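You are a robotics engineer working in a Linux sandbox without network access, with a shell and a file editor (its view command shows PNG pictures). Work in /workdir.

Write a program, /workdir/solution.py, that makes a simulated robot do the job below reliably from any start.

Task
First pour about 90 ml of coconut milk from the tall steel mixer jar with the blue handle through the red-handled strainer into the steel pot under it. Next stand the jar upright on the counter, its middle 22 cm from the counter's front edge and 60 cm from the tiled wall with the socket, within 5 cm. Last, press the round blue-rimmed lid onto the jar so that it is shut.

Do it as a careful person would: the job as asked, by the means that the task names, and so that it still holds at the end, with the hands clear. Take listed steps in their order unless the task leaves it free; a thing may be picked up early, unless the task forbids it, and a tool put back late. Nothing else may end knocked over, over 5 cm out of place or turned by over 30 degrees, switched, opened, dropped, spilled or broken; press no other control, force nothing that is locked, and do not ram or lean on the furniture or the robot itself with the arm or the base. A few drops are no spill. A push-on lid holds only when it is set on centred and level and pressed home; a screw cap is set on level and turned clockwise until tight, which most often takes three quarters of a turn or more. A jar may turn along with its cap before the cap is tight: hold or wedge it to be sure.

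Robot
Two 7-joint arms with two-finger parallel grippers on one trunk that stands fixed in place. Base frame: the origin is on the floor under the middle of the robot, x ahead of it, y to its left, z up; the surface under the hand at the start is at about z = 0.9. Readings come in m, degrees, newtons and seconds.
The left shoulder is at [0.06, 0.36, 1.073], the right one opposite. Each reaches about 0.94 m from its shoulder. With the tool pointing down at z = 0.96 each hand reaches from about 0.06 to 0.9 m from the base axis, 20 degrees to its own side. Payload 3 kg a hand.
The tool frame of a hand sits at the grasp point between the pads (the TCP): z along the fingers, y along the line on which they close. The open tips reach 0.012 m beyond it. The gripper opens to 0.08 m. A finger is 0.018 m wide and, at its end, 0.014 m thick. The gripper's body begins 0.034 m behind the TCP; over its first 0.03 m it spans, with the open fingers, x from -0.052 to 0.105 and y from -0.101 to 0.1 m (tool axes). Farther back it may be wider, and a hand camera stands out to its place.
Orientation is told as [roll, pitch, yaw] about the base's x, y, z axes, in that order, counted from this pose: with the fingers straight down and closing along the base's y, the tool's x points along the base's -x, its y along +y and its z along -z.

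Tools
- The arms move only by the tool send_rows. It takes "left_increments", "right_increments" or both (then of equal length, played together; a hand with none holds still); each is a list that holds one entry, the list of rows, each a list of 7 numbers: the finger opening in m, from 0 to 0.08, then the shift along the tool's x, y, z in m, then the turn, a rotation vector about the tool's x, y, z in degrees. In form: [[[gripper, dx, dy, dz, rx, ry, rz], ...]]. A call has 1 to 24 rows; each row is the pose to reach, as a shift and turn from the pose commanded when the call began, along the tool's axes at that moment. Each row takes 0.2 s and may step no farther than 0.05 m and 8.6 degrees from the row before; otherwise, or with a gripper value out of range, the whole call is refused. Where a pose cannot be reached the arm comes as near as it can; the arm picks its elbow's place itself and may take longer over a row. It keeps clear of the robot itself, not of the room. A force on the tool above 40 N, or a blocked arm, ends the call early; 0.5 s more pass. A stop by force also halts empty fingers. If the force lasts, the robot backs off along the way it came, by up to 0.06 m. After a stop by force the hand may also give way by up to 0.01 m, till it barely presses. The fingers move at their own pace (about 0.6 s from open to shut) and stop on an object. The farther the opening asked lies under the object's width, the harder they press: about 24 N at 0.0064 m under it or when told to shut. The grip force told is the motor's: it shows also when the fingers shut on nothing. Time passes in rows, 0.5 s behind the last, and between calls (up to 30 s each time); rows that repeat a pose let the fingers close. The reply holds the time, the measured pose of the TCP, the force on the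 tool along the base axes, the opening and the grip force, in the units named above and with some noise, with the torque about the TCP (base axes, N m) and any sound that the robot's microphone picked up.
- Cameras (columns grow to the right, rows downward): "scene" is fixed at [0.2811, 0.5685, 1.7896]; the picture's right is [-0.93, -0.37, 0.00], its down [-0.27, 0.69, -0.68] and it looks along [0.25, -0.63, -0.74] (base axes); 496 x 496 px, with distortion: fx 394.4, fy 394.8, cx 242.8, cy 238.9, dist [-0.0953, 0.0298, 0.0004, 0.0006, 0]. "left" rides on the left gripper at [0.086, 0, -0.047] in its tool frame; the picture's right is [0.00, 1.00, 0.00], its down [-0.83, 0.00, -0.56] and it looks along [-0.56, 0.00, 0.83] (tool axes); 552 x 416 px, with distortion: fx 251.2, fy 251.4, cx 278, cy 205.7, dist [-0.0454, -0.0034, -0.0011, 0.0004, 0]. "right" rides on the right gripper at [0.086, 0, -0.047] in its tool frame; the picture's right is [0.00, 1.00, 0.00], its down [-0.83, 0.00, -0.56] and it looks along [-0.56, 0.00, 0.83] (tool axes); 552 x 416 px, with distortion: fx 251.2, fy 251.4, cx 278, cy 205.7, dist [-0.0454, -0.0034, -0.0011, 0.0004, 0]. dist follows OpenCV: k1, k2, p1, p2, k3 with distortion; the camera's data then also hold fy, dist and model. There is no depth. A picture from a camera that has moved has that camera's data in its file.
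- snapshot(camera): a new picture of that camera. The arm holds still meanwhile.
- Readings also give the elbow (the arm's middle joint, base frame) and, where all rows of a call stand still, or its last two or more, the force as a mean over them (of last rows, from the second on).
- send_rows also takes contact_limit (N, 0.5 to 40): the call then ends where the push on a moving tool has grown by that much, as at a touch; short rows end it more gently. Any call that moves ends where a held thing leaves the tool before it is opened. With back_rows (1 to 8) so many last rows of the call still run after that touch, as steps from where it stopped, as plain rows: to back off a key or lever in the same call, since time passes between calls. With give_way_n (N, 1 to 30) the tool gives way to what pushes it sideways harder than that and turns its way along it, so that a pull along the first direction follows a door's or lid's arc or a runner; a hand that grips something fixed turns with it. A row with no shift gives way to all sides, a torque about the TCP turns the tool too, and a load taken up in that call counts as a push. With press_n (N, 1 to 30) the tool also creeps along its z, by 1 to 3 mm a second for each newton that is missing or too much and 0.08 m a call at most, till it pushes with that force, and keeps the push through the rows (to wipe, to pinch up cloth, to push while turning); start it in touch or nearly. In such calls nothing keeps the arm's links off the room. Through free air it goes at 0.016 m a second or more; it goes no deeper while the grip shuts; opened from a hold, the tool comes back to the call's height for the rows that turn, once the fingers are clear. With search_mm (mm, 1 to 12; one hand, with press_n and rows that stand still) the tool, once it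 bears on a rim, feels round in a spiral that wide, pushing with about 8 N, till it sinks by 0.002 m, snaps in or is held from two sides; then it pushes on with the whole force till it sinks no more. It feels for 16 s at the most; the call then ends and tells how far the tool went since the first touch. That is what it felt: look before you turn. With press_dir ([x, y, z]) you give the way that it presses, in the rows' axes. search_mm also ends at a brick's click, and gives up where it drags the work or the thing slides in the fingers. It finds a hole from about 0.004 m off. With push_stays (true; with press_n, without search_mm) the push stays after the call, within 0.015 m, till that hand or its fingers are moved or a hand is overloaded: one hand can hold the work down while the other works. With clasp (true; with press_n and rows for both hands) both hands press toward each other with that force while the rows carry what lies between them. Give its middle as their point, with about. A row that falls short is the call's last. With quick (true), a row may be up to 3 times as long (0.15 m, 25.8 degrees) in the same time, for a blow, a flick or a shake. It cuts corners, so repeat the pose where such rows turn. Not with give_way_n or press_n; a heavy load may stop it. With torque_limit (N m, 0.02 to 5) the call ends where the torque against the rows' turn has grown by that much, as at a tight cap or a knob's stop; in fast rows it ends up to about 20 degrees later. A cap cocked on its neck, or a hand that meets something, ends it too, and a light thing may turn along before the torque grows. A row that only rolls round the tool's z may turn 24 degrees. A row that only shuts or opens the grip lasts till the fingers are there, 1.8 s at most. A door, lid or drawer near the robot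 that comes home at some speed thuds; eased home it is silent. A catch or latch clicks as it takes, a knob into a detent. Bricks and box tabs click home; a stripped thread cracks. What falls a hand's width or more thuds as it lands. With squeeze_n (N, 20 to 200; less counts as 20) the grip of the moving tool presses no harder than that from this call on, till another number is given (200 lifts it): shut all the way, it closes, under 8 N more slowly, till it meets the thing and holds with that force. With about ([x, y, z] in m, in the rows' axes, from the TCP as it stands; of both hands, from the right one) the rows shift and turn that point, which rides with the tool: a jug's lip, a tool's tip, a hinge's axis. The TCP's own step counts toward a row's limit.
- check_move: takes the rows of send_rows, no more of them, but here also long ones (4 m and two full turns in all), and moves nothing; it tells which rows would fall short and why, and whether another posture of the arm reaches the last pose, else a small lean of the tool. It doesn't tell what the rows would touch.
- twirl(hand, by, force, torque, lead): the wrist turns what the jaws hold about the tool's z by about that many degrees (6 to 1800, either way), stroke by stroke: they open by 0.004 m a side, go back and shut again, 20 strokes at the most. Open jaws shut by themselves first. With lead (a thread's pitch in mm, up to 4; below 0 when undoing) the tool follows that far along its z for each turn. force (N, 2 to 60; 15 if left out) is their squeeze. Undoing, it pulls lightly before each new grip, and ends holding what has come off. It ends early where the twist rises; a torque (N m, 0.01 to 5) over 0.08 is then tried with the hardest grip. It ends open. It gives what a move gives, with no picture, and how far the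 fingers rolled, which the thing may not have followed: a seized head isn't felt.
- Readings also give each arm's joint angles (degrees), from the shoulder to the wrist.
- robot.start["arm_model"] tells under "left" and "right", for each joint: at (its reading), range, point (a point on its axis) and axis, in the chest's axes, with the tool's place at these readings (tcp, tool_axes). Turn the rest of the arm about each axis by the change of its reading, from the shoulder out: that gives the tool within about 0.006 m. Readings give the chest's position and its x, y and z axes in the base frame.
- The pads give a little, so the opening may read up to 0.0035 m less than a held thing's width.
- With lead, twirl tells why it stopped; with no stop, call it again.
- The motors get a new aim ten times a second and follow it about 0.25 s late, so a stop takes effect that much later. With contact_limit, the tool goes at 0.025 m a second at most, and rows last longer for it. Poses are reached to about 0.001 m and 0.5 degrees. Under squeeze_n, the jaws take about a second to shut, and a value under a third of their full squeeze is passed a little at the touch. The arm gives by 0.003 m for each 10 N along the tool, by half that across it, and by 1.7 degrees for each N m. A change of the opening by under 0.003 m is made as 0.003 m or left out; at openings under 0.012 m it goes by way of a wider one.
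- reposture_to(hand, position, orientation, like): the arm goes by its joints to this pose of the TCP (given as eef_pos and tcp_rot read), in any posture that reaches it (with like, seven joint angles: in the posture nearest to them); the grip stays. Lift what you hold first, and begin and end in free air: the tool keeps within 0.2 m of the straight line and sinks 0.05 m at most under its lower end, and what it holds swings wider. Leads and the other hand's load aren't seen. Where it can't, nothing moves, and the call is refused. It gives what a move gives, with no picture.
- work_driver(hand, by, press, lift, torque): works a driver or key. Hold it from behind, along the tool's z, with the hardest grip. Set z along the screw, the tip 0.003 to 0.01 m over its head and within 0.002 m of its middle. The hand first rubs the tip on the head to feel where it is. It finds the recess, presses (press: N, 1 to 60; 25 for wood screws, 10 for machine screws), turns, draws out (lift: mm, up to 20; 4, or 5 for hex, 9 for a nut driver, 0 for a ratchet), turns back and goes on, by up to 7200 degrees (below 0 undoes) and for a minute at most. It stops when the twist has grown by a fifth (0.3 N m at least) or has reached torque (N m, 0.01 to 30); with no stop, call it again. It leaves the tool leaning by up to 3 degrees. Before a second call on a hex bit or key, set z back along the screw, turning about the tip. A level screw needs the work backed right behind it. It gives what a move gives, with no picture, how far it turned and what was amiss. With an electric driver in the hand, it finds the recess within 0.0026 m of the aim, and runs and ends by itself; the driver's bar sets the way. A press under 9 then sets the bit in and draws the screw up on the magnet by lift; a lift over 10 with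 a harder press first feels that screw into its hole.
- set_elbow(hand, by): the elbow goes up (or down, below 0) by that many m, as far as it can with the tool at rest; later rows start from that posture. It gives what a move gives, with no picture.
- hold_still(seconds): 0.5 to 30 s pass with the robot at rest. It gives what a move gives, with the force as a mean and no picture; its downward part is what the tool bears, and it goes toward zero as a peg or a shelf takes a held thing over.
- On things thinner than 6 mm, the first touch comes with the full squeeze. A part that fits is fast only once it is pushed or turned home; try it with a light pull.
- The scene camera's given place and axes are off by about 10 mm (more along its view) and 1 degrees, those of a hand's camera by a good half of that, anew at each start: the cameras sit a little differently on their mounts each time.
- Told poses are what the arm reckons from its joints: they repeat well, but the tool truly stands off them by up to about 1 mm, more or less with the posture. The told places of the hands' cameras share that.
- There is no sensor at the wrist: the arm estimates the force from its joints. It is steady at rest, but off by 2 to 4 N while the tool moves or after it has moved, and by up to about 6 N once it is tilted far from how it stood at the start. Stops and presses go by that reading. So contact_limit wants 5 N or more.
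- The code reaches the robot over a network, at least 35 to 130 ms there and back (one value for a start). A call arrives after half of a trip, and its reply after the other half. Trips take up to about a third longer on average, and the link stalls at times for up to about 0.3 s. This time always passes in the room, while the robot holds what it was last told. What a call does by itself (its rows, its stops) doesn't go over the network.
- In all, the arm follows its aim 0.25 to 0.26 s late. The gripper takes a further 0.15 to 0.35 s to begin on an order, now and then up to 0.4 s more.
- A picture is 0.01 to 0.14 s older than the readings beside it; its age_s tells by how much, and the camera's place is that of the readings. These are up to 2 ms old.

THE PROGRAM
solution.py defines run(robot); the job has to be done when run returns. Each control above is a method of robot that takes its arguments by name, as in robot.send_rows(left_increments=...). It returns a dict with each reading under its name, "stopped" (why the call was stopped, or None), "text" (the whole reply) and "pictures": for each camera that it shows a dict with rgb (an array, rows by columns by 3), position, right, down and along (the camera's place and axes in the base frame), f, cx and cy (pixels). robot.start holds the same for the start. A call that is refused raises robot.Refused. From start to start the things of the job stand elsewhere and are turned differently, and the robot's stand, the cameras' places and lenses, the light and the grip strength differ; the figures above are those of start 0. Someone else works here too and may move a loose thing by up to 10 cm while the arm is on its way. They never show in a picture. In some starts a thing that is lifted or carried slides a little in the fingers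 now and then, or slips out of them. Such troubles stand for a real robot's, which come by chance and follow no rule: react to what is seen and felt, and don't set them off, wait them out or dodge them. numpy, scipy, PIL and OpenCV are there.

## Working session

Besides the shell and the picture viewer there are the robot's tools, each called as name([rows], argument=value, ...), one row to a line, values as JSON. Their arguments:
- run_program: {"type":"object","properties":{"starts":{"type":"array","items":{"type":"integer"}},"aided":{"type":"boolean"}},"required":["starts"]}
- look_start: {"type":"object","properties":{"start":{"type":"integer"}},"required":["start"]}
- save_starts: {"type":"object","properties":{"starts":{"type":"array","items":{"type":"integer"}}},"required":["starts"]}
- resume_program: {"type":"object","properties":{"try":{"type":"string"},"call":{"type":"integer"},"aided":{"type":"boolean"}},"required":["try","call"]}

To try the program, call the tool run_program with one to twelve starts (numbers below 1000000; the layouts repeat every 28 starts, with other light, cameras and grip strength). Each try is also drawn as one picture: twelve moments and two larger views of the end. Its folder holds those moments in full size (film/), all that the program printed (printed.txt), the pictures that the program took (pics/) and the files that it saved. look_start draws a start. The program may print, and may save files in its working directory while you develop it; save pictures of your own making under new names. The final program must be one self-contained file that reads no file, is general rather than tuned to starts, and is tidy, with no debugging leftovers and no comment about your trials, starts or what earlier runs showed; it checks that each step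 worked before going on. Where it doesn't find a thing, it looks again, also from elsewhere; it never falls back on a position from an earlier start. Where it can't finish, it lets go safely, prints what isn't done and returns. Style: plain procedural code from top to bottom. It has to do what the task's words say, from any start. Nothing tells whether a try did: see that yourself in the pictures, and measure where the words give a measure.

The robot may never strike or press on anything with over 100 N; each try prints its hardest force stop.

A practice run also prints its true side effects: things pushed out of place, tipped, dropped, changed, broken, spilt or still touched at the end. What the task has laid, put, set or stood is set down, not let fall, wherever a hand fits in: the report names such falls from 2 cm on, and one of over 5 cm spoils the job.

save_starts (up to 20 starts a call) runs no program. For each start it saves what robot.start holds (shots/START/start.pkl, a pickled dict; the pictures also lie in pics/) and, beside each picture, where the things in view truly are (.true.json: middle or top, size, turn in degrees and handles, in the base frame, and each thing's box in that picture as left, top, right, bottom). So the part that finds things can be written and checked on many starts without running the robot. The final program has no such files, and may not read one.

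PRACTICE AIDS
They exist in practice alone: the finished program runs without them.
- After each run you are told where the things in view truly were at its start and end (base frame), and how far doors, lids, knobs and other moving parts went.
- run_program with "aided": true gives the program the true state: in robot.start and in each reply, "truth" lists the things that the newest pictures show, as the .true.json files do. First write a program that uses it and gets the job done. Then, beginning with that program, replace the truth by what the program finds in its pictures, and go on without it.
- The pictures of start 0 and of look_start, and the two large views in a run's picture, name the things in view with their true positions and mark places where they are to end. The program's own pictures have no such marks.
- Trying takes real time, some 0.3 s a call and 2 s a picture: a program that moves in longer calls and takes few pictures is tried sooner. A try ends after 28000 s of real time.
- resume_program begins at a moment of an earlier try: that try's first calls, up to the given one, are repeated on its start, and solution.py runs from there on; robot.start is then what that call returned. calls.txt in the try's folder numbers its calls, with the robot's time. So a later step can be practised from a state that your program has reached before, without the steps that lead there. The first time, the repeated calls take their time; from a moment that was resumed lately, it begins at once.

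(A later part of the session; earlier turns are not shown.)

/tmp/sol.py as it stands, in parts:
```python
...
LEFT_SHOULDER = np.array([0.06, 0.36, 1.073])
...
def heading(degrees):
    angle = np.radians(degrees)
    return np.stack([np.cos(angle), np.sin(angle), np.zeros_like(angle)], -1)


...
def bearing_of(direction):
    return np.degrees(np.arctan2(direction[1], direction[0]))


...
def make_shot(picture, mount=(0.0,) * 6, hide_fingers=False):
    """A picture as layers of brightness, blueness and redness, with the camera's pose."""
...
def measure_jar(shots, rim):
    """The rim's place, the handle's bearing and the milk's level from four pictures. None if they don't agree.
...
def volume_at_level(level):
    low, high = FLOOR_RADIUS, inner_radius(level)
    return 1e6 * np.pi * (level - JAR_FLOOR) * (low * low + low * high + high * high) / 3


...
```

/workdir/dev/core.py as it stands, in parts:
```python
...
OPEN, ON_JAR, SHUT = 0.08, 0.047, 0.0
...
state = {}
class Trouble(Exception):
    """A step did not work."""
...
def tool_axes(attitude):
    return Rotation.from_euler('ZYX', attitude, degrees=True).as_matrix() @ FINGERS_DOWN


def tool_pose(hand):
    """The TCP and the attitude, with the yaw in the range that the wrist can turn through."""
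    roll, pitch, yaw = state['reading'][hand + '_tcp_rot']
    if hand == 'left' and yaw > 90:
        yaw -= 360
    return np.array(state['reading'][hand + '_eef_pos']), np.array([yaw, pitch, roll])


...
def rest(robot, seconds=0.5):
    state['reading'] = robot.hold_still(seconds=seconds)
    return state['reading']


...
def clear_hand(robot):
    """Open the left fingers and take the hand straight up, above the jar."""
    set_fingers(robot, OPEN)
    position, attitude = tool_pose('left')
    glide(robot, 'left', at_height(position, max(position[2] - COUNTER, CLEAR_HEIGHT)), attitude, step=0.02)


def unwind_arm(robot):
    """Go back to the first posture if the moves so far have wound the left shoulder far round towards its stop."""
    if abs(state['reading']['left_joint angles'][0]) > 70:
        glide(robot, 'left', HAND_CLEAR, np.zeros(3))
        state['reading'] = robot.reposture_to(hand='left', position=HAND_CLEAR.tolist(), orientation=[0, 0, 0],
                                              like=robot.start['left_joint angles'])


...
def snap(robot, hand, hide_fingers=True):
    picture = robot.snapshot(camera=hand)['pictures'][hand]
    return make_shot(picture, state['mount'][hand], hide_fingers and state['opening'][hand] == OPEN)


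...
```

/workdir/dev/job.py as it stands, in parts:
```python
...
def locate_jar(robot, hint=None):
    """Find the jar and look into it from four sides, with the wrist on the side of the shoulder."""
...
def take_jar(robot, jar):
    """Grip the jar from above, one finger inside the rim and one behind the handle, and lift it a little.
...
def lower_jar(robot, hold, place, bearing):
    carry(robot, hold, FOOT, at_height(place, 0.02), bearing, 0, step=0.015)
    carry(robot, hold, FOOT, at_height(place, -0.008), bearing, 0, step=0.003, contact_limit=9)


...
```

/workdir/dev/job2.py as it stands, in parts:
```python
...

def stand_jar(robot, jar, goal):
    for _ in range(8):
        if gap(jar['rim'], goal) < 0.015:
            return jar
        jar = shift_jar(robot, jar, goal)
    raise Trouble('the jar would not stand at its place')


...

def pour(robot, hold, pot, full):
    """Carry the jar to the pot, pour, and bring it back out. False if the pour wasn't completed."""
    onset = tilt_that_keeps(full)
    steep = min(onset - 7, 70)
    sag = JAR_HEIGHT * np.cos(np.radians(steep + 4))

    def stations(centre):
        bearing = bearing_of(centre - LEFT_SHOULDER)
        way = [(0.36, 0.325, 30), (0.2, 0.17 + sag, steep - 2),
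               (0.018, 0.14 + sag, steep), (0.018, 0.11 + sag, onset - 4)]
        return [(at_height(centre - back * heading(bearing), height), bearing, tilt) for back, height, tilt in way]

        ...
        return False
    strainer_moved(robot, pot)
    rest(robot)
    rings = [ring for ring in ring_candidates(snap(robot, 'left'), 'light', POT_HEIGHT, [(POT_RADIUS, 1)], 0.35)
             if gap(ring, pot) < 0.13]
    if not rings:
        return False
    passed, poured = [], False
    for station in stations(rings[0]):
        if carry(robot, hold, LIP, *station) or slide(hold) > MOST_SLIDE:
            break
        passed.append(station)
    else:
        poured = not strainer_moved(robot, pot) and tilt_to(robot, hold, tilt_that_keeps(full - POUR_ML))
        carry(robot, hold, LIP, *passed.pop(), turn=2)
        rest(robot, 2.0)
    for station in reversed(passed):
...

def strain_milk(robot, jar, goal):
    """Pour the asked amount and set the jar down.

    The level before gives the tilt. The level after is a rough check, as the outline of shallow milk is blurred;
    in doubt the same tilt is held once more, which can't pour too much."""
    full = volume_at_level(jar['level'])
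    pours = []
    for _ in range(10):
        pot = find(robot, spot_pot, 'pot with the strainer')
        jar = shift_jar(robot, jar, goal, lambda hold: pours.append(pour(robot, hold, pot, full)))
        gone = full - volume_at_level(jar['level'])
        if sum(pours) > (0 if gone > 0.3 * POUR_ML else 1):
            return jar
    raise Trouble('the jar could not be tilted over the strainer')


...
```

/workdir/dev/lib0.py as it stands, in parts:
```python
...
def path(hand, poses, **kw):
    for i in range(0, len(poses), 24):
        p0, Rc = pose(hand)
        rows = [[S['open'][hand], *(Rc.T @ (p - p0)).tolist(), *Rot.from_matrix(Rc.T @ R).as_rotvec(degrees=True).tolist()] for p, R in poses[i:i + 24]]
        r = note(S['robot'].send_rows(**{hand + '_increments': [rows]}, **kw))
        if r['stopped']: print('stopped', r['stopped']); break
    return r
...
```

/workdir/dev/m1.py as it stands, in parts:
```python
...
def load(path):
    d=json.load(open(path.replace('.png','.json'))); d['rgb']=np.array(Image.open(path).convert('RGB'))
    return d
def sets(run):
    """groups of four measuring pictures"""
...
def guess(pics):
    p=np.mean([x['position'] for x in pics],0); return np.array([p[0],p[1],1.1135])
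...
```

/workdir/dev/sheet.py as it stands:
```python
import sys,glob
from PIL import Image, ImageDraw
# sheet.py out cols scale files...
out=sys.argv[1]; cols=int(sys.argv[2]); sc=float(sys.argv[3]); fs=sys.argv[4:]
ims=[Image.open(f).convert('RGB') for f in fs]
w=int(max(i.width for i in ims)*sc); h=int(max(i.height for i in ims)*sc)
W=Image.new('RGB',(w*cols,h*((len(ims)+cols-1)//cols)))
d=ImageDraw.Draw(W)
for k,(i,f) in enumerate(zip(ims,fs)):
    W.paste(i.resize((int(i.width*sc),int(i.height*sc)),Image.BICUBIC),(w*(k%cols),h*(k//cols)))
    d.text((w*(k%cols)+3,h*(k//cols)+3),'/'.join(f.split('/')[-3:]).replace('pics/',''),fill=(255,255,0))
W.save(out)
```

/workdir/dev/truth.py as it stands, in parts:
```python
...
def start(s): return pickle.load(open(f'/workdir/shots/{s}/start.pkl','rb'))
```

```bash
cd /workdir && sed -n 228,260p runs/029_start8012/calls.txt | tr '\n' ';' && cat > dev/x7.py <<'E'


def run(robot):
    state.update(reading=robot.start, opening={'left': OPEN, 'right': OPEN}, mount={'left': np.zeros(6), 'right': np.zeros(6)})
    rest(robot)
    print('before', state['reading']['left_joint angles'], state['reading']['left_elbow'], tool_pose('left'))
    robot.start['left_joint angles'] = [5.4, -5.6, 8.3, 98.2, 0.8, 87.3, 13.6]
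    position, attitude = tool_pose('left')
    shot, back = snap(robot, 'left'), tool_axes(attitude).T
    state['camera on tool'] = {'place': back @ (shot['place'] - position), 'axes': back @ shot['axes']}
    clear_hand(robot)
    unwind_arm(robot)
    print('after', state['reading']['left_joint angles'], state['reading']['stopped'], tool_pose('left'))
    jar = locate_jar(robot)
    hold = take_jar(robot, jar)
    print('hold', hold, state['reading']['left_joint angles'])
    lower_jar(robot, hold, jar['rim'], hold['bearing'])
    clear_hand(robot)
E
cat dev/core.py dev/job.py dev/job2.py dev/x7.py > solution.py
```

```text
228 301.4 s send_rows;229 303.5 s send_rows;230 303.5 s snapshot;231 305.1 s send_rows;232 305.2 s snapshot;233 307.2 s send_rows;234 307.2 s snapshot;235 309.7 s send_rows;236 309.8 s snapshot;237 311.8 s send_rows;238 313.5 s send_rows;239 317.9 s send_rows;240 318.9 s hold_still;241 319.0 s snapshot;242 322.9 s send_rows;243 324.4 s send_rows;244 325.4 s hold_still;245 325.5 s snapshot;246 326.7 s send_rows;247 327.7 s hold_still;248 327.8 s snapshot;249 330.7 s send_rows;250 331.8 s hold_still;251 331.8 s snapshot;252 333.0 s send_rows;253 334.1 s hold_still;254 334.1 s snapshot;255 336.2 s send_rows;256 337.4 s send_rows;257 340.1 s send_rows;258 341.1 s hold_still;259 341.2 s snapshot;260 342.0 s send_rows;
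```

resume_program(try="029_start8012", call=258)

```text
start 8012: the program crashed; ended at 372 s after 22 calls; force stops 0; side effects: jar tipped; spilled 10 ml or g; something was spilt; picture: runs/042_start8012/film.png
truly, at the start (base frame, m): mixer jar middle [0.423, -0.017, 1.008], turned -158.0 degrees; steel pot middle [0.813, 0.161, 0.95], turned -90.0 degrees; black granite counter top [0.7, 0.1, 0.9], turned -90.0 degrees; steel tumbler middle [0.644, -0.287, 0.953], turned -90.0 degrees; square bowl middle [0.641, 0.317, 0.932], turned -79.0 degrees; chilli paste bowl middle [0.535, 0.297, 0.918], turned -90.0 degrees; strainer middle [0.747, 0.106, 0.976], turned -139.0 degrees; square plate middle [0.596, 0.356, 0.908], turned -85.0 degrees; coconut pulp middle [0.811, 0.16, 0.967]; jar safety pin middle [0.892, -0.17, 1.079], slid to -0.0 (shut 0.0, open 0.004); mixer speed dial middle [0.824, -0.156, 0.989], turned to -0.0 degrees (shut 0.0, open 105.0); mixer jar lid middle [0.36, 0.2, 0.925], turned -90.0 degrees; mixer coupler middle [0.928, -0.202, 1.084], turned to -0.0 degrees (shut 0.0, open 360.0); peeled garlic clove middle [0.51, -0.428, 0.908]; garlic bowl middle [0.52, -0.43, 0.912], turned -90.0 degrees; peeled garlic clove middle [0.53, -0.431, 0.908]
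truly, at the end (base frame, m): mixer jar middle [0.401, -0.135, 0.994], turned -110.0 degrees; steel pot middle [0.813, 0.161, 0.95], turned -90.0 degrees; black granite counter top [0.7, 0.1, 0.9], turned -90.0 degrees; mixer plug middle [0.56, -0.673, 1.11], turned 180.0 degrees; peeled garlic clove middle [0.51, -0.428, 0.908]; garlic bowl middle [0.52, -0.43, 0.912], turned -90.0 degrees; peeled garlic clove middle [0.53, -0.431, 0.908]; top right counter unit drawer middle [0.453, -0.445, 0.779], slid to 0.0 (shut 0.0, open 0.475); steel tumbler middle [0.644, -0.287, 0.953], turned -90.0 degrees
truly, parts that move: jar safety pin slides from 0 (shut) to 4 (open) mm: -0 at the start, -0 to -0 on the way, -0 at the end; mixer speed dial turns from 0 (shut) to 105 (open) degrees: -0 at the start, -0 to -0 on the way, -0 at the end; mixer coupler turns from 0 (shut) to 360 (open) degrees: -0 at the start, -0 to -0 on the way, -0 at the end; top right counter unit drawer slides from 0 (shut) to 475 (open) mm: 0 at the start, 0 to 0 on the way, 0 at the end
before [163.6, -39.9, -90.3, 90.3, -40.1, 89.5, -97.1] [0.2781, 0.3382, 1.315] (array([ 0.463 , -0.1006,  1.1688]), array([-1.707e+02,  2.000e-01,  1.000e-01]))
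after [13.0, -23.6, -3.1, 101.4, -1.0, 102.2, 9.8] None (array([0.4508, 0.3003, 1.3501]), array([-0.2,  0.1, -0.2]))
Traceback (most recent call last):
  File "solution.py", line 843, in run
    jar = locate_jar(robot)
  File "solution.py", line 425, in locate_jar
    hint = find(robot, spot_jar, 'jar', hint)
  File "solution.py", line 328, in find
    raise Trouble('the %s is nowhere to be seen' % name)
<run_path>.Trouble: the jar is nowhere to be seen
```

```bash
cd /workdir && ls runs/042_start8012/pics runs/042_start8012/film | tr '\n' ' ' | cut -c1-900; python dev/sheet.py /tmp/s.png 3 0.7 $(ls runs/042_start8012/pics/*_left.png | head -2) $(ls runs/042_start8012/film/* | head -1)
```

```text
runs/042_start8012/film: 00_339s.png 01_339s.png 02_339s.png 03_357s.png 04_357s.png 05_357s.png 06_357s.png 07_357s.png 08_357s.png 09_372s.png 10_372s.png 11_372s.png  runs/042_start8012/pics: 299_left.json 299_left.png 307_left.json 307_left.png 311_left.json 311_left.png 314_left.json 314_left.png 317_left.json 317_left.png 320_left.json 320_left.png 
```

View /tmp/s.png

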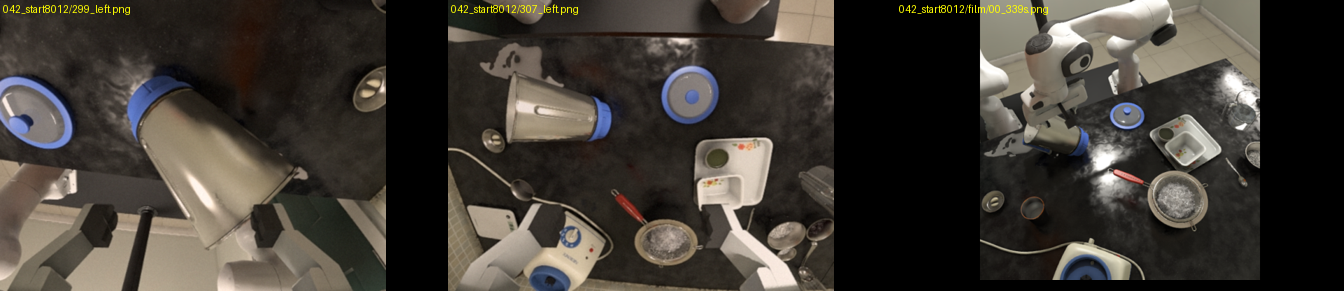

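```bash
cd /workdir && cat dev/core.py dev/job.py dev/job2.py > solution.py && python - <<'E'
import ast,re,collections
src=open('/workdir/solution.py').read(); tree=ast.parse(src)
names=collections.Counter(n.id for n in ast.walk(tree) if isinstance(n,ast.Name) and isinstance(n.ctx,ast.Load))
defs=[n.name for n in tree.body if isinstance(n,(ast.FunctionDef,ast.ClassDef))]+[t.id for n in tree.body if isinstance(n,ast.Assign) for t in ast.walk(n.targets[0]) if isinstance(t,ast.Name)]
print('unused',[d for d in defs if not names[d]])
print('long',[(i+1,len(l)) for i,l in enumerate(src.splitlines()) if len(l)>120], len(src.splitlines()))
for f in tree.body:
    if isinstance(f,ast.FunctionDef):
        st={n.id for n in ast.walk(f) if isinstance(n,ast.Name) and isinstance(n.ctx,ast.Store)}|{a.arg for a in f.args.args}
        ld={n.id for n in ast.walk(f) if isinstance(n,ast.Name) and isinstance(n.ctx,ast.Load)}
        if st-ld-{'_'}: print(f.name,st-ld)
E
grep -n "open(\|print(" solution.py; cp solution.py dev/old/solution_043.py
```

```text
unused ['run']
long [] 829
828:        print('Not done: %s (%s).' % (', '.join(to_do), trouble))
```

run_program(starts=[20001,20102,20203,20304,20405,20506,20607,20708,20809,20910,21011,21112])

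```text
start 20001: the program ran to its end; ended at 295 s after 205 calls; force stops 0; side effects: none; picture: runs/043_start20001/film.png
truly, at the start (base frame, m): mixer jar middle [0.404, 0.002, 1.008], turned -170.0 degrees; steel pot middle [0.813, 0.161, 0.95], turned -90.0 degrees; black granite counter top [0.7, 0.1, 0.9], turned -90.0 degrees; steel tumbler middle [0.644, -0.287, 0.953], turned -90.0 degrees; jar safety pin middle [0.893, -0.17, 1.079], slid to -0.0 (shut 0.0, open 0.004); mixer coupler middle [0.928, -0.202, 1.084], turned to -0.0 degrees (shut 0.0, open 360.0); mixer speed dial middle [0.824, -0.156, 0.989], turned to -0.0 degrees (shut 0.0, open 105.0); mixer cord middle [0.797, -0.323, 0.918]; square bowl middle [0.641, 0.317, 0.932], turned -78.0 degrees; strainer middle [0.747, 0.106, 0.976], turned -139.0 degrees; chilli paste bowl middle [0.535, 0.297, 0.918], turned -90.0 degrees; mixer grinder middle [0.928, -0.202, 1.0], turned -132.0 degrees; mixer reset button middle [0.89, -0.096, 0.986], slid to -0.0 (shut 0.0, open 0.003); peeled garlic clove middle [0.53, -0.431, 0.908]; garlic bowl middle [0.52, -0.43, 0.912], turned -90.0 degrees; peeled garlic clove middle [0.51, -0.428, 0.908]
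truly, at the end (base frame, m): mixer jar middle [0.443, -0.081, 1.008], turned 40.0 degrees; steel pot middle [0.813, 0.161, 0.95], turned -90.0 degrees; black granite counter top [0.7, 0.1, 0.9], turned -90.0 degrees; socket switch middle [0.482, -0.68, 1.109], turned to 8.0 degrees (shut -8.0, open 8.0); peeled garlic clove middle [0.51, -0.428, 0.908]; garlic bowl middle [0.52, -0.43, 0.912], turned -90.0 degrees; peeled garlic clove middle [0.53, -0.431, 0.908]; top right counter unit drawer middle [0.453, -0.445, 0.779], slid to 0.0 (shut 0.0, open 0.475); mixer jar lid middle [0.424, -0.097, 1.132], turned -90.0 degrees; steel tumbler middle [0.644, -0.287, 0.953], turned -90.0 degrees; chilli paste bowl middle [0.535, 0.297, 0.918], turned -90.0 degrees
truly, parts that move: jar safety pin slides from 0 (shut) to 4 (open) mm: -0 at the start, -0 to -0 on the way, -0 at the end; mixer coupler turns from 0 (shut) to 360 (open) degrees: -0 at the start, -0 to -0 on the way, -0 at the end; mixer speed dial turns from 0 (shut) to 105 (open) degrees: -0 at the start, -0 to -0 on the way, -0 at the end; mixer reset button slides from 0 (shut) to 3 (open) mm: -0 at the start, -0 to -0 on the way, -0 at the end; socket switch turns from -8 (shut) to 8 (open) degrees: 8 at the start, 8 to 8 on the way, 8 at the end; top right counter unit drawer slides from 0 (shut) to 475 (open) mm: 0 at the start, 0 to 0 on the way, 0 at the end

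start 20102: the program ran to its end; ended at 211 s after 162 calls; force stops 0; side effects: none; picture: runs/043_start20102/film.png
truly, at the start (base frame, m): mixer jar middle [0.419, -0.025, 1.008], turned -6.0 degrees; steel pot middle [0.813, 0.161, 0.95], turned -90.0 degrees; black granite counter top [0.7, 0.1, 0.9], turned -90.0 degrees; steel tumbler middle [0.644, -0.287, 0.953], turned -90.0 degrees; chilli paste bowl middle [0.535, 0.297, 0.918], turned -90.0 degrees; mixer speed dial middle [0.824, -0.156, 0.989], turned to -0.0 degrees (shut 0.0, open 105.0); mixer jar lid middle [0.36, 0.2, 0.925], turned -90.0 degrees; square bowl middle [0.641, 0.317, 0.932], turned -79.0 degrees; peeled garlic clove middle [0.51, -0.428, 0.908]; garlic bowl middle [0.52, -0.43, 0.912], turned -90.0 degrees; peeled garlic clove middle [0.53, -0.431, 0.908]; square plate middle [0.596, 0.356, 0.908], turned -85.0 degrees; mixer coupler middle [0.928, -0.202, 1.084], turned to -0.0 degrees (shut 0.0, open 360.0)
truly, at the end (base frame, m): mixer jar middle [0.442, -0.093, 1.008], turned 40.0 degrees; steel pot middle [0.813, 0.161, 0.95], turned -90.0 degrees; black granite counter top [0.7, 0.1, 0.9], turned -90.0 degrees; socket switch middle [0.482, -0.68, 1.109], turned to 8.0 degrees (shut -8.0, open 8.0); mixer plug middle [0.56, -0.673, 1.11], turned 180.0 degrees; peeled garlic clove middle [0.51, -0.428, 0.908]; garlic bowl middle [0.52, -0.43, 0.912], turned -90.0 degrees; peeled garlic clove middle [0.53, -0.431, 0.908]; top right counter unit drawer middle [0.453, -0.445, 0.779], slid to 0.0 (shut 0.0, open 0.475); mixer jar lid middle [0.423, -0.109, 1.132], turned -90.0 degrees; steel tumbler middle [0.644, -0.287, 0.953], turned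 -90.0 degrees; chilli paste bowl middle [0.535, 0.297, 0.918], turned -90.0 degrees
truly, parts that move: mixer speed dial turns from 0 (shut) to 105 (open) degrees: -0 at the start, -0 to -0 on the way, -0 at the end; mixer coupler turns from 0 (shut) to 360 (open) degrees: -0 at the start, -0 to -0 on the way, -0 at the end; top right counter unit drawer slides from 0 (shut) to 475 (open) mm: 0 at the start, 0 to 0 on the way, 0 at the end; socket switch turns from -8 (shut) to 8 (open) degrees: 8 at the start, 8 to 8 on the way, 8 at the end; mixer reset button slides from 0 (shut) to 3 (open) mm: -0 at the start, -0 to -0 on the way, -0 at the end; left counter cupboard door turns from 0 (shut) to 108 (open) degrees: 0 at the start, 0 to 0 on the way, 0 at the end

start 20203: the program ran to its end; ended at 293 s after 213 calls; force stops 0; side effects: none; picture: runs/043_start20203/film.png
truly, at the start (base frame, m): mixer jar middle [0.428, -0.021, 1.008], turned 172.0 degrees; steel pot middle [0.813, 0.161, 0.95], turned -90.0 degrees; black granite counter top [0.7, 0.1, 0.9], turned -90.0 degrees; chilli paste bowl middle [0.535, 0.297, 0.918], turned -90.0 degrees; mixer jar lid middle [0.36, 0.2, 0.925], turned -90.0 degrees; square bowl middle [0.641, 0.317, 0.932], turned -78.0 degrees; square plate middle [0.596, 0.356, 0.908], turned -85.0 degrees; steel tumbler middle [0.644, -0.287, 0.953], turned -90.0 degrees; strainer middle [0.747, 0.106, 0.976], turned -139.0 degrees
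truly, at the end (base frame, m): mixer jar middle [0.441, -0.094, 1.008], turned 40.0 degrees; steel pot middle [0.813, 0.161, 0.95], turned -90.0 degrees; black granite counter top [0.7, 0.1, 0.9], turned -90.0 degrees; mixer plug middle [0.56, -0.673, 1.11], turned -180.0 degrees; peeled garlic clove middle [0.51, -0.428, 0.908]; garlic bowl middle [0.52, -0.43, 0.912], turned -90.0 degrees; peeled garlic clove middle [0.53, -0.431, 0.908]; mixer jar lid middle [0.422, -0.11, 1.132], turned -90.0 degrees; steel tumbler middle [0.644, -0.287, 0.953], turned -90.0 degrees; chilli paste bowl middle [0.535, 0.297, 0.918], turned -90.0 degrees
truly, parts that move: socket switch turns from -8 (shut) to 8 (open) degrees: 8 at the start, 8 to 8 on the way, 8 at the end; mixer speed dial turns from 0 (shut) to 105 (open) degrees: -0 at the start, -0 to -0 on the way, -0 at the end; jar safety pin slides from 0 (shut) to 4 (open) mm: -0 at the start, -0 to -0 on the way, -0 at the end; mixer coupler turns from 0 (shut) to 360 (open) degrees: -0 at the start, -0 to -0 on the way, -0 at the end; mixer reset button slides from 0 (shut) to 3 (open) mm: -0 at the start, -0 to -0 on the way, -0 at the end

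start 20304: the program ran to its end; ended at 287 s after 207 calls; force stops 0; side effects: none; picture: runs/043_start20304/film.png
truly, at the start (base frame, m): mixer jar middle [0.423, -0.017, 1.008], turned -158.0 degrees; steel pot middle [0.813, 0.161, 0.95], turned -90.0 degrees; black granite counter top [0.7, 0.1, 0.9], turned -90.0 degrees; steel tumbler middle [0.644, -0.287, 0.953], turned -90.0 degrees; chilli paste bowl middle [0.535, 0.297, 0.918], turned -90.0 degrees; square bowl middle [0.641, 0.317, 0.932], turned -78.0 degrees
truly, at the end (base frame, m): mixer jar middle [0.437, -0.076, 1.008], turned 40.0 degrees; steel pot middle [0.813, 0.161, 0.95], turned -90.0 degrees; black granite counter top [0.7, 0.1, 0.9], turned -90.0 degrees; socket switch middle [0.482, -0.68, 1.109], turned to 8.0 degrees (shut -8.0, open 8.0); peeled garlic clove middle [0.51, -0.428, 0.908]; mixer plug middle [0.56, -0.673, 1.11], turned -180.0 degrees; garlic bowl middle [0.52, -0.43, 0.912], turned -90.0 degrees; peeled garlic clove middle [0.53, -0.431, 0.908]; top right counter unit drawer middle [0.453, -0.445, 0.779], slid to 0.0 (shut 0.0, open 0.475); mixer jar lid middle [0.418, -0.092, 1.132], turned -90.0 degrees; steel tumbler middle [0.644, -0.287, 0.953], turned -90.0 degrees; chilli paste bowl middle [0.535, 0.297, 0.918], turned -90.0 degrees
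truly, parts that move: socket switch turns from -8 (shut) to 8 (open) degrees: 8 at the start, 8 to 8 on the way, 8 at the end; mixer speed dial turns from 0 (shut) to 105 (open) degrees: -0 at the start, -0 to -0 on the way, -0 at the end; mixer reset button slides from 0 (shut) to 3 (open) mm: -0 at the start, -0 to -0 on the way, -0 at the end; mixer coupler turns from 0 (shut) to 360 (open) degrees: -0 at the start, -0 to -0 on the way, -0 at the end; top right counter unit drawer slides from 0 (shut) to 475 (open) mm: 0 at the start, 0 to 0 on the way, 0 at the end

start 20405: the program ran to its end; ended at 213 s after 164 calls; force stops 0; side effects: none; picture: runs/043_start20405/film.png
truly, at the start (base frame, m): mixer jar middle [0.407, 0.07, 1.008], turned 12.0 degrees; steel pot middle [0.813, 0.211, 0.95], turned -90.0 degrees; black granite counter top [0.7, 0.15, 0.9], turned -90.0 degrees; square bowl middle [0.641, 0.367, 0.932], turned -78.0 degrees; chilli paste bowl middle [0.535, 0.347, 0.918], turned -90.0 degrees; square plate middle [0.596, 0.406, 0.908], turned -85.0 degrees; strainer middle [0.747, 0.156, 0.976], turned -139.0 degrees; mixer jar lid middle [0.36, 0.25, 0.925], turned -90.0 degrees; measuring jug middle [0.6, 0.685, 0.972], turned -110.0 degrees; coconut pulp middle [0.811, 0.21, 0.967]
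truly, at the end (base frame, m): mixer jar middle [0.439, -0.037, 1.008], turned 40.0 degrees; steel pot middle [0.813, 0.211, 0.95], turned -90.0 degrees; black granite counter top [0.7, 0.15, 0.9], turned -90.0 degrees; mixer plug middle [0.56, -0.623, 1.11], turned -180.0 degrees; peeled garlic clove middle [0.51, -0.378, 0.908]; garlic bowl middle [0.52, -0.38, 0.912], turned -90.0 degrees; peeled garlic clove middle [0.53, -0.381, 0.908]; top right counter unit drawer middle [0.453, -0.395, 0.779], slid to 0.0 (shut 0.0, open 0.475); mixer jar lid middle [0.42, -0.053, 1.132], turned -90.0 degrees; steel tumbler middle [0.644, -0.237, 0.953], turned -90.0 degrees; chilli paste bowl middle [0.535, 0.347, 0.918], turned -90.0 degrees
truly, parts that move: top right counter unit drawer slides from 0 (shut) to 475 (open) mm: 0 at the start, 0 to 0 on the way, 0 at the end; socket switch turns from -8 (shut) to 8 (open) degrees: 8 at the start, 8 to 8 on the way, 8 at the end; mixer speed dial turns from 0 (shut) to 105 (open) degrees: -0 at the start, -0 to -0 on the way, -0 at the end; mixer reset button slides from 0 (shut) to 3 (open) mm: -0 at the start, -0 to -0 on the way, -0 at the end; mixer coupler turns from 0 (shut) to 360 (open) degrees: -0 at the start, -0 to -0 on the way, -0 at the end; left counter cupboard door turns from 0 (shut) to 108 (open) degrees: 0 at the start, 0 to 0 on the way, 0 at the end

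start 20506: the program ran to its end; ended at 217 s after 165 calls; force stops 0; side effects: none; picture: runs/043_start20506/film.png
truly, at the start (base frame, m): mixer jar middle [0.444, 0.013, 1.008], turned -92.0 degrees; steel pot middle [0.863, 0.211, 0.95], turned -90.0 degrees; black granite counter top [0.75, 0.15, 0.9], turned -90.0 degrees; chilli paste bowl middle [0.585, 0.347, 0.918], turned -90.0 degrees; square bowl middle [0.691, 0.367, 0.932], turned -78.0 degrees; square plate middle [0.646, 0.406, 0.908], turned -85.0 degrees; mixer jar lid middle [0.41, 0.25, 0.925], turned -90.0 degrees
truly, at the end (base frame, m): mixer jar middle [0.489, -0.041, 1.008], turned 40.0 degrees; steel pot middle [0.863, 0.211, 0.95], turned -90.0 degrees; black granite counter top [0.75, 0.15, 0.9], turned -90.0 degrees; socket switch middle [0.532, -0.63, 1.109], turned to 8.0 degrees (shut -8.0, open 8.0); mixer plug middle [0.61, -0.623, 1.11], turned -180.0 degrees; peeled garlic clove middle [0.56, -0.378, 0.908]; garlic bowl middle [0.57, -0.38, 0.912], turned -90.0 degrees; peeled garlic clove middle [0.58, -0.381, 0.908]; top right counter unit drawer middle [0.503, -0.395, 0.779], slid to 0.0 (shut 0.0, open 0.475); mixer jar lid middle [0.47, -0.057, 1.132], turned -90.0 degrees
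truly, parts that move: socket switch turns from -8 (shut) to 8 (open) degrees: 8 at the start, 8 to 8 on the way, 8 at the end; mixer speed dial turns from 0 (shut) to 105 (open) degrees: -0 at the start, -0 to -0 on the way, -0 at the end; mixer reset button slides from 0 (shut) to 3 (open) mm: -0 at the start, -0 to -0 on the way, -0 at the end; mixer coupler turns from 0 (shut) to 360 (open) degrees: -0 at the start, -0 to -0 on the way, -0 at the end; top right counter unit drawer slides from 0 (shut) to 475 (open) mm: 0 at the start, 0 to 0 on the way, 0 at the end

start 20607: the program ran to its end; ended at 230 s after 169 calls; force stops 0; side effects: none; picture: runs/043_start20607/film.png
truly, at the start (base frame, m): mixer jar middle [0.397, -0.049, 1.008], turned -62.0 degrees; steel pot middle [0.813, 0.161, 0.95], turned -90.0 degrees; black granite counter top [0.7, 0.1, 0.9], turned -90.0 degrees; chilli paste bowl middle [0.535, 0.297, 0.918], turned -90.0 degrees; mixer jar lid middle [0.36, 0.2, 0.925], turned -90.0 degrees; square bowl middle [0.641, 0.317, 0.932], turned -78.0 degrees; square plate middle [0.596, 0.356, 0.908], turned -85.0 degrees; strainer middle [0.747, 0.106, 0.976], turned -139.0 degrees
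truly, at the end (base frame, m): mixer jar middle [0.438, -0.096, 1.008], turned 40.0 degrees; steel pot middle [0.813, 0.161, 0.95], turned -90.0 degrees; black granite counter top [0.7, 0.1, 0.9], turned -90.0 degrees; mixer plug middle [0.56, -0.673, 1.11], turned -180.0 degrees; peeled garlic clove middle [0.51, -0.428, 0.908]; garlic bowl middle [0.52, -0.43, 0.912], turned -90.0 degrees; peeled garlic clove middle [0.53, -0.431, 0.908]; mixer jar lid middle [0.419, -0.112, 1.132], turned -89.0 degrees; steel tumbler middle [0.644, -0.287, 0.953], turned -90.0 degrees; chilli paste bowl middle [0.535, 0.297, 0.918], turned -90.0 degrees
truly, parts that move: socket switch turns from -8 (shut) to 8 (open) degrees: 8 at the start, 8 to 8 on the way, 8 at the end; mixer speed dial turns from 0 (shut) to 105 (open) degrees: -0 at the start, -0 to -0 on the way, -0 at the end; mixer reset button slides from 0 (shut) to 3 (open) mm: -0 at the start, -0 to -0 on the way, -0 at the end; mixer coupler turns from 0 (shut) to 360 (open) degrees: -0 at the start, -0 to -0 on the way, -0 at the end

start 20708: the program ran to its end; ended at 213 s after 161 calls; force stops 0; side effects: none; picture: runs/043_start20708/film.png
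truly, at the start (base frame, m): mixer jar middle [0.416, 0.011, 1.008], turned -72.0 degrees; steel pot middle [0.813, 0.211, 0.95], turned -90.0 degrees; black granite counter top [0.7, 0.15, 0.9], turned -90.0 degrees; steel tumbler middle [0.644, -0.237, 0.953], turned -90.0 degrees; square bowl middle [0.641, 0.367, 0.932], turned -78.0 degrees; chilli paste bowl middle [0.535, 0.347, 0.918], turned -90.0 degrees; strainer middle [0.747, 0.156, 0.976], turned -139.0 degrees; square plate middle [0.596, 0.406, 0.908], turned -85.0 degrees; mixer speed dial middle [0.824, -0.106, 0.989], turned to -0.0 degrees (shut 0.0, open 105.0); coconut pulp middle [0.811, 0.21, 0.967]; mixer jar lid middle [0.36, 0.25, 0.925], turned -90.0 degrees; mixer coupler middle [0.928, -0.152, 1.084], turned to -0.0 degrees (shut 0.0, open 360.0); peeled garlic clove middle [0.51, -0.378, 0.908]; garlic bowl middle [0.52, -0.38, 0.912], turned -90.0 degrees; peeled garlic clove middle [0.53, -0.381, 0.908]
truly, at the end (base frame, m): mixer jar middle [0.442, -0.029, 1.008], turned 39.0 degrees; steel pot middle [0.813, 0.211, 0.95], turned -90.0 degrees; black granite counter top [0.7, 0.15, 0.9], turned -90.0 degrees; socket switch middle [0.482, -0.63, 1.109], turned to 8.0 degrees (shut -8.0, open 8.0); peeled garlic clove middle [0.51, -0.378, 0.908]; garlic bowl middle [0.52, -0.38, 0.912], turned -90.0 degrees; peeled garlic clove middle [0.53, -0.381, 0.908]; top right counter unit drawer middle [0.453, -0.395, 0.779], slid to 0.0 (shut 0.0, open 0.475); mixer jar lid middle [0.423, -0.045, 1.132], turned -90.0 degrees; steel tumbler middle [0.644, -0.237, 0.953], turned -90.0 degrees; chilli paste bowl middle [0.535, 0.347, 0.918], turned -90.0 degrees
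truly, parts that move: mixer speed dial turns from 0 (shut) to 105 (open) degrees: -0 at the start, -0 to -0 on the way, -0 at the end; mixer coupler turns from 0 (shut) to 360 (open) degrees: -0 at the start, -0 to -0 on the way, -0 at the end; socket switch turns from -8 (shut) to 8 (open) degrees: 8 at the start, 8 to 8 on the way, 8 at the end; mixer reset button slides from 0 (shut) to 3 (open) mm: -0 at the start, -0 to -0 on the way, -0 at the end; top right counter unit drawer slides from 0 (shut) to 475 (open) mm: 0 at the start, 0 to 0 on the way, 0 at the end

start 20809: the program ran to its end; ended at 270 s after 205 calls; force stops 0; side effects: none; picture: runs/043_start20809/film.png
truly, at the start (base frame, m): mixer jar middle [0.393, 0.017, 1.008], turned -171.0 degrees; steel pot middle [0.813, 0.161, 0.95], turned -90.0 degrees; black granite counter top [0.7, 0.1, 0.9], turned -90.0 degrees; chilli paste bowl middle [0.535, 0.297, 0.918], turned -90.0 degrees; square bowl middle [0.641, 0.317, 0.932], turned -78.0 degrees; steel tumbler middle [0.644, -0.287, 0.953], turned -90.0 degrees; square plate middle [0.596, 0.356, 0.908], turned -85.0 degrees; mixer jar lid middle [0.36, 0.2, 0.925], turned -90.0 degrees; strainer middle [0.747, 0.106, 0.976], turned -139.0 degrees; mixer speed dial middle [0.824, -0.156, 0.989], turned to -0.0 degrees (shut 0.0, open 105.0)
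truly, at the end (base frame, m): mixer jar middle [0.439, -0.083, 1.008], turned 40.0 degrees; steel pot middle [0.813, 0.161, 0.95], turned -90.0 degrees; black granite counter top [0.7, 0.1, 0.9], turned -90.0 degrees; peeled garlic clove middle [0.51, -0.428, 0.908]; mixer plug middle [0.56, -0.673, 1.11], turned -180.0 degrees; garlic bowl middle [0.52, -0.43, 0.912], turned -90.0 degrees; peeled garlic clove middle [0.53, -0.431, 0.908]; top right counter unit drawer middle [0.453, -0.445, 0.779], slid to 0.0 (shut 0.0, open 0.475); mixer jar lid middle [0.42, -0.099, 1.132], turned -90.0 degrees; steel tumbler middle [0.644, -0.287, 0.953], turned -90.0 degrees; chilli paste bowl middle [0.535, 0.297, 0.918], turned -90.0 degrees
truly, parts that move: mixer speed dial turns from 0 (shut) to 105 (open) degrees: -0 at the start, -0 to -0 on the way, -0 at the end; socket switch turns from -8 (shut) to 8 (open) degrees: 8 at the start, 8 to 8 on the way, 8 at the end; mixer reset button slides from 0 (shut) to 3 (open) mm: -0 at the start, -0 to -0 on the way, -0 at the end; jar safety pin slides from 0 (shut) to 4 (open) mm: -0 at the start, -0 to -0 on the way, -0 at the end; mixer coupler turns from 0 (shut) to 360 (open) degrees: -0 at the start, -0 to -0 on the way, -0 at the end; top right counter unit drawer slides from 0 (shut) to 475 (open) mm: 0 at the start, 0 to 0 on the way, 0 at the end

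start 20910: the program ran to its end; ended at 211 s after 164 calls; force stops 0; side effects: none; picture: runs/043_start20910/film.png
truly, at the start (base frame, m): mixer jar middle [0.472, 0.046, 1.008], turned 32.0 degrees; steel pot middle [0.863, 0.211, 0.95], turned -90.0 degrees; black granite counter top [0.75, 0.15, 0.9], turned -90.0 degrees; steel tumbler middle [0.694, -0.237, 0.953], turned -90.0 degrees; chilli paste bowl middle [0.585, 0.347, 0.918], turned -90.0 degrees; square bowl middle [0.691, 0.367, 0.932], turned -79.0 degrees; mixer speed dial middle [0.874, -0.106, 0.989], turned to -0.0 degrees (shut 0.0, open 105.0); strainer middle [0.797, 0.156, 0.976], turned -139.0 degrees; mixer jar lid middle [0.41, 0.25, 0.925], turned -90.0 degrees; square plate middle [0.646, 0.406, 0.908], turned -85.0 degrees; peeled garlic clove middle [0.56, -0.379, 0.908]; garlic bowl middle [0.57, -0.38, 0.912], turned -90.0 degrees; peeled garlic clove middle [0.58, -0.381, 0.908]
truly, at the end (base frame, m): mixer jar middle [0.491, -0.029, 1.008], turned 40.0 degrees; steel pot middle [0.863, 0.211, 0.95], turned -90.0 degrees; black granite counter top [0.75, 0.15, 0.9], turned -90.0 degrees; peeled garlic clove middle [0.56, -0.379, 0.908]; garlic bowl middle [0.57, -0.38, 0.912], turned -90.0 degrees; mixer plug middle [0.61, -0.623, 1.11], turned 180.0 degrees; peeled garlic clove middle [0.58, -0.381, 0.908]; top right counter unit drawer middle [0.503, -0.395, 0.779], slid to 0.0 (shut 0.0, open 0.475); mixer jar lid middle [0.472, -0.045, 1.132], turned -90.0 degrees
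truly, parts that move: mixer speed dial turns from 0 (shut) to 105 (open) degrees: -0 at the start, -0 to -0 on the way, -0 at the end; socket switch turns from -8 (shut) to 8 (open) degrees: 8 at the start, 8 to 8 on the way, 8 at the end; mixer reset button slides from 0 (shut) to 3 (open) mm: -0 at the start, -0 to -0 on the way, -0 at the end; mixer coupler turns from 0 (shut) to 360 (open) degrees: -0 at the start, -0 to -0 on the way, -0 at the end; top right counter unit drawer slides from 0 (shut) to 475 (open) mm: 0 at the start, 0 to 0 on the way, 0 at the end

start 21011: the program ran to its end; ended at 228 s after 165 calls; force stops 0; side effects: none; picture: runs/043_start21011/film.png
truly, at the start (base frame, m): mixer jar middle [0.409, -0.02, 1.008], turned -53.0 degrees; steel pot middle [0.813, 0.161, 0.95], turned -90.0 degrees; black granite counter top [0.7, 0.1, 0.9], turned -90.0 degrees; steel tumbler middle [0.644, -0.287, 0.953], turned -90.0 degrees; mixer speed dial middle [0.824, -0.156, 0.989], turned to -0.0 degrees (shut 0.0, open 105.0); square bowl middle [0.641, 0.317, 0.932], turned -79.0 degrees; chilli paste bowl middle [0.535, 0.297, 0.918], turned -90.0 degrees; square plate middle [0.596, 0.356, 0.908], turned -85.0 degrees; mixer coupler middle [0.928, -0.202, 1.084], turned to -0.0 degrees (shut 0.0, open 360.0); mixer reset button middle [0.89, -0.096, 0.986], slid to -0.0 (shut 0.0, open 0.003); strainer middle [0.747, 0.106, 0.976], turned -139.0 degrees; measuring jug middle [0.6, 0.635, 0.972], turned -110.0 degrees; mixer grinder middle [0.928, -0.202, 1.0], turned -132.0 degrees; mixer cord middle [0.797, -0.323, 0.918]; coconut pulp middle [0.811, 0.16, 0.967]; mixer jar lid middle [0.36, 0.2, 0.925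], turned -90.0 degrees
truly, at the end (base frame, m): mixer jar middle [0.44, -0.085, 1.008], turned 40.0 degrees; steel pot middle [0.813, 0.161, 0.95], turned -90.0 degrees; black granite counter top [0.7, 0.1, 0.9], turned -90.0 degrees; mixer plug middle [0.56, -0.673, 1.11], turned 180.0 degrees; peeled garlic clove middle [0.51, -0.428, 0.908]; garlic bowl middle [0.52, -0.43, 0.912], turned -90.0 degrees; peeled garlic clove middle [0.53, -0.431, 0.908]; top right counter unit drawer middle [0.453, -0.445, 0.779], slid to 0.0 (shut 0.0, open 0.475); mixer jar lid middle [0.421, -0.101, 1.132], turned -90.0 degrees; steel tumbler middle [0.644, -0.287, 0.953], turned -90.0 degrees; chilli paste bowl middle [0.535, 0.297, 0.918], turned -90.0 degrees
truly, parts that move: mixer speed dial turns from 0 (shut) to 105 (open) degrees: -0 at the start, -0 to -0 on the way, -0 at the end; mixer coupler turns from 0 (shut) to 360 (open) degrees: -0 at the start, -0 to -0 on the way, -0 at the end; mixer reset button slides from 0 (shut) to 3 (open) mm: -0 at the start, -0 to -0 on the way, -0 at the end; top right counter unit drawer slides from 0 (shut) to 475 (open) mm: 0 at the start, 0 to 0 on the way, 0 at the end; socket switch turns from -8 (shut) to 8 (open) degrees: 8 at the start, 8 to 8 on the way, 8 at the end; left counter cupboard door turns from 0 (shut) to 108 (open) degrees: 0 at the start, 0 to 0 on the way, 0 at the end

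start 21112: the program ran to its end; ended at 221 s after 162 calls; force stops 0; side effects: none; picture: runs/043_start21112/film.png
truly, at the start (base frame, m): mixer jar middle [0.411, -0.024, 1.008], turned -84.0 degrees; steel pot middle [0.813, 0.161, 0.95], turned -90.0 degrees; black granite counter top [0.7, 0.1, 0.9], turned -90.0 degrees; chilli paste bowl middle [0.535, 0.297, 0.918], turned -90.0 degrees; square bowl middle [0.641, 0.317, 0.932], turned -78.0 degrees; steel tumbler middle [0.644, -0.287, 0.953], turned -90.0 degrees
truly, at the end (base frame, m): mixer jar middle [0.443, -0.088, 1.008], turned 40.0 degrees; steel pot middle [0.813, 0.161, 0.95], turned -90.0 degrees; black granite counter top [0.7, 0.1, 0.9], turned -90.0 degrees; socket switch middle [0.482, -0.68, 1.109], turned to 8.0 degrees (shut -8.0, open 8.0); mixer plug middle [0.56, -0.673, 1.11], turned -180.0 degrees; peeled garlic clove middle [0.51, -0.428, 0.908]; garlic bowl middle [0.52, -0.43, 0.912], turned -90.0 degrees; peeled garlic clove middle [0.53, -0.431, 0.908]; mixer jar lid middle [0.424, -0.104, 1.132], turned -90.0 degrees; steel tumbler middle [0.644, -0.287, 0.953], turned -90.0 degrees; chilli paste bowl middle [0.535, 0.297, 0.918], turned -90.0 degrees
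truly, parts that move: socket switch turns from -8 (shut) to 8 (open) degrees: 8 at the start, 8 to 8 on the way, 8 at the end; mixer speed dial turns from 0 (shut) to 105 (open) degrees: -0 at the start, -0 to -0 on the way, -0 at the end; mixer reset button slides from 0 (shut) to 3 (open) mm: -0 at the start, -0 to -0 on the way, -0 at the end; mixer coupler turns from 0 (shut) to 360 (open) degrees: -0 at the start, -0 to -0 on the way, -0 at the end
```

```bash
cd /workdir && cat runs/043_*/printed.txt | wc -c; cp solution.py /tmp/sol.py; cat > dev/m18.py <<'E'
import sys; sys.path.insert(0,'/workdir/dev')
from m1 import *
from multiprocessing import Pool
def one(run):
    state['mount']={'left':np.zeros(6)}; row=[]
    for s in sets(run):
        pics=[load(f) for f in s]
        g=guess(pics)+0.01*heading(bearing_of(LEFT_SHOULDER-guess(pics))+30)
        j=measure_jar([make_shot(p,state['mount']['left'],True) for p in pics],g)
        row.append(j['level'] if j else np.nan)
    # steepest tilt, from the hand camera's poses
    tilts=[np.degrees(np.arccos(-(np.array([d['right'],d['down'],d['along']]).T@[0,-0.5601,0.8284])[2])) for d in (json.load(open(f)) for f in glob.glob(run+'/pics/*_left.json'))]
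    return run[5:],np.round(np.array(row)*1000,1).tolist(),'before %.0f after %.0f gone %.0f'%(volume_at_level(row[0]),volume_at_level(row[-1]),volume_at_level(row[0])-volume_at_level(row[-1])),'tool tilt %.1f'%max(tilts)
if __name__=='__main__':
    with Pool(2) as P:
        for r in P.map(one,sorted(glob.glob('runs/%s_*'%sys.argv[1]))): print(*r)
E
python dev/m18.py 043
```

```text
0
043_start20001 [57.8, 57.8, 50.0] before 133 after 50 gone 83 tool tilt 81.2
043_start20102 [60.0, 52.9] before 157 after 80 gone 77 tool tilt 78.5
043_start20203 [58.4, 58.4, 46.6] before 140 after 14 gone 126 tool tilt 77.6
043_start20304 [59.4, 59.5, 51.6] before 151 after 66 gone 84 tool tilt 80.5
043_start20405 [57.1, 45.8] before 125 after 6 gone 119 tool tilt 78.9
043_start20506 [58.5, 49.8] before 141 after 48 gone 93 tool tilt 80.5
043_start20607 [60.4, 52.8] before 161 after 80 gone 81 tool tilt nan
043_start20708 [59.2, 51.7] before 148 after 68 gone 80 tool tilt 80.3
043_start20809 [57.3, 57.2, 48.0] before 128 after 28 gone 99 tool tilt 80.7
043_start20910 [57.8, 46.0] before 133 after 7 gone 126 tool tilt 80.5
043_start21011 [58.1, 48.6] before 137 after 34 gone 102 tool tilt 80.7
043_start21112 [58.7, 51.1] before 143 after 61 gone 82 tool tilt 79.6/workdir/dev/m18.py:12: RuntimeWarning: invalid value encountered in arccos
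  tilts=[np.degrees(np.arccos(-(np.array([d['right'],d['down'],d['along']]).T@[0,-0.5601,0.8284])[2])) for d in (json.load(open(f)) for f in glob.glob(run+'/pics/*_left.json'))]
/workdir/dev/m18.py:12: RuntimeWarning: invalid value encountered in arccos
  tilts=[np.degrees(np.arccos(-(np.array([d['right'],d['down'],d['along']]).T@[0,-0.5601,0.8284])[2])) for d in (json.load(open(f)) for f in glob.glob(run+'/pics/*_left.json'))]
```

View /workdir/runs/043_start20607/film.png

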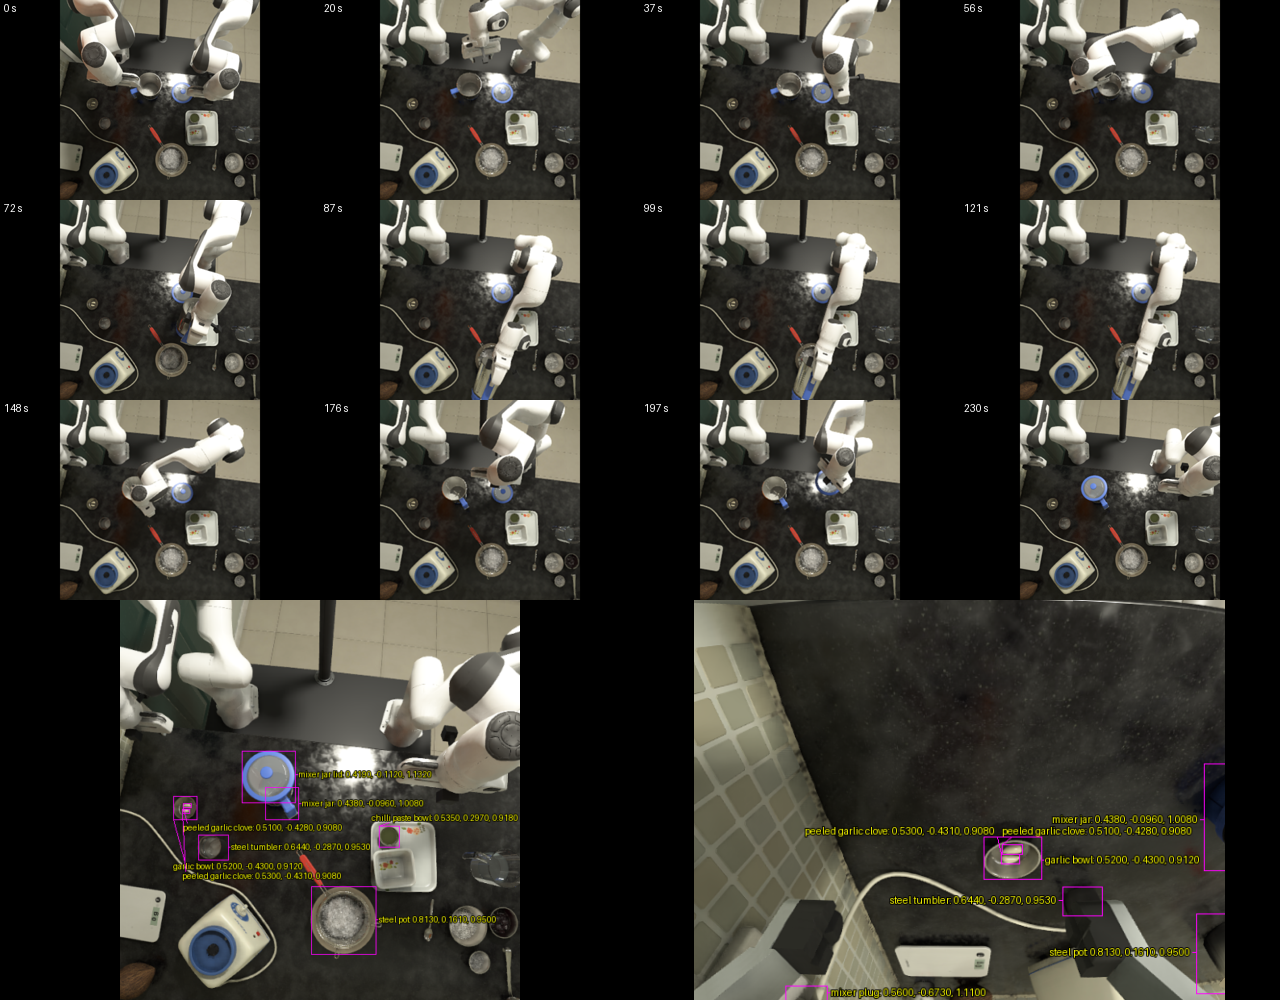

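```bash
cd /workdir && python - <<'E'
src=open('dev/job2.py').read()
i=src.index('def pour('); j=src.index('def strain_milk')
body=src[i:j].replace("for station in stations(rings[0]):","for station in [(p + (-0.18 * (k > 1), 0, 0.04), b, t) for k, (p, b, t) in enumerate(stations(rings[0]))]:")
open('dev/x8.py','w').write('\n\n'+body+'''def stand_jar(robot, jar, goal):
    raise Trouble('measurement only')
''')
E
cat dev/core.py dev/job.py dev/job2.py dev/x8.py dev/debug.py > solution.py; grep -n "0.18 \*" solution.py
```

```text
853:    for station in [(p + (-0.18 * (k > 1), 0, 0.04), b, t) for k, (p, b, t) in enumerate(stations(rings[0]))]:
```

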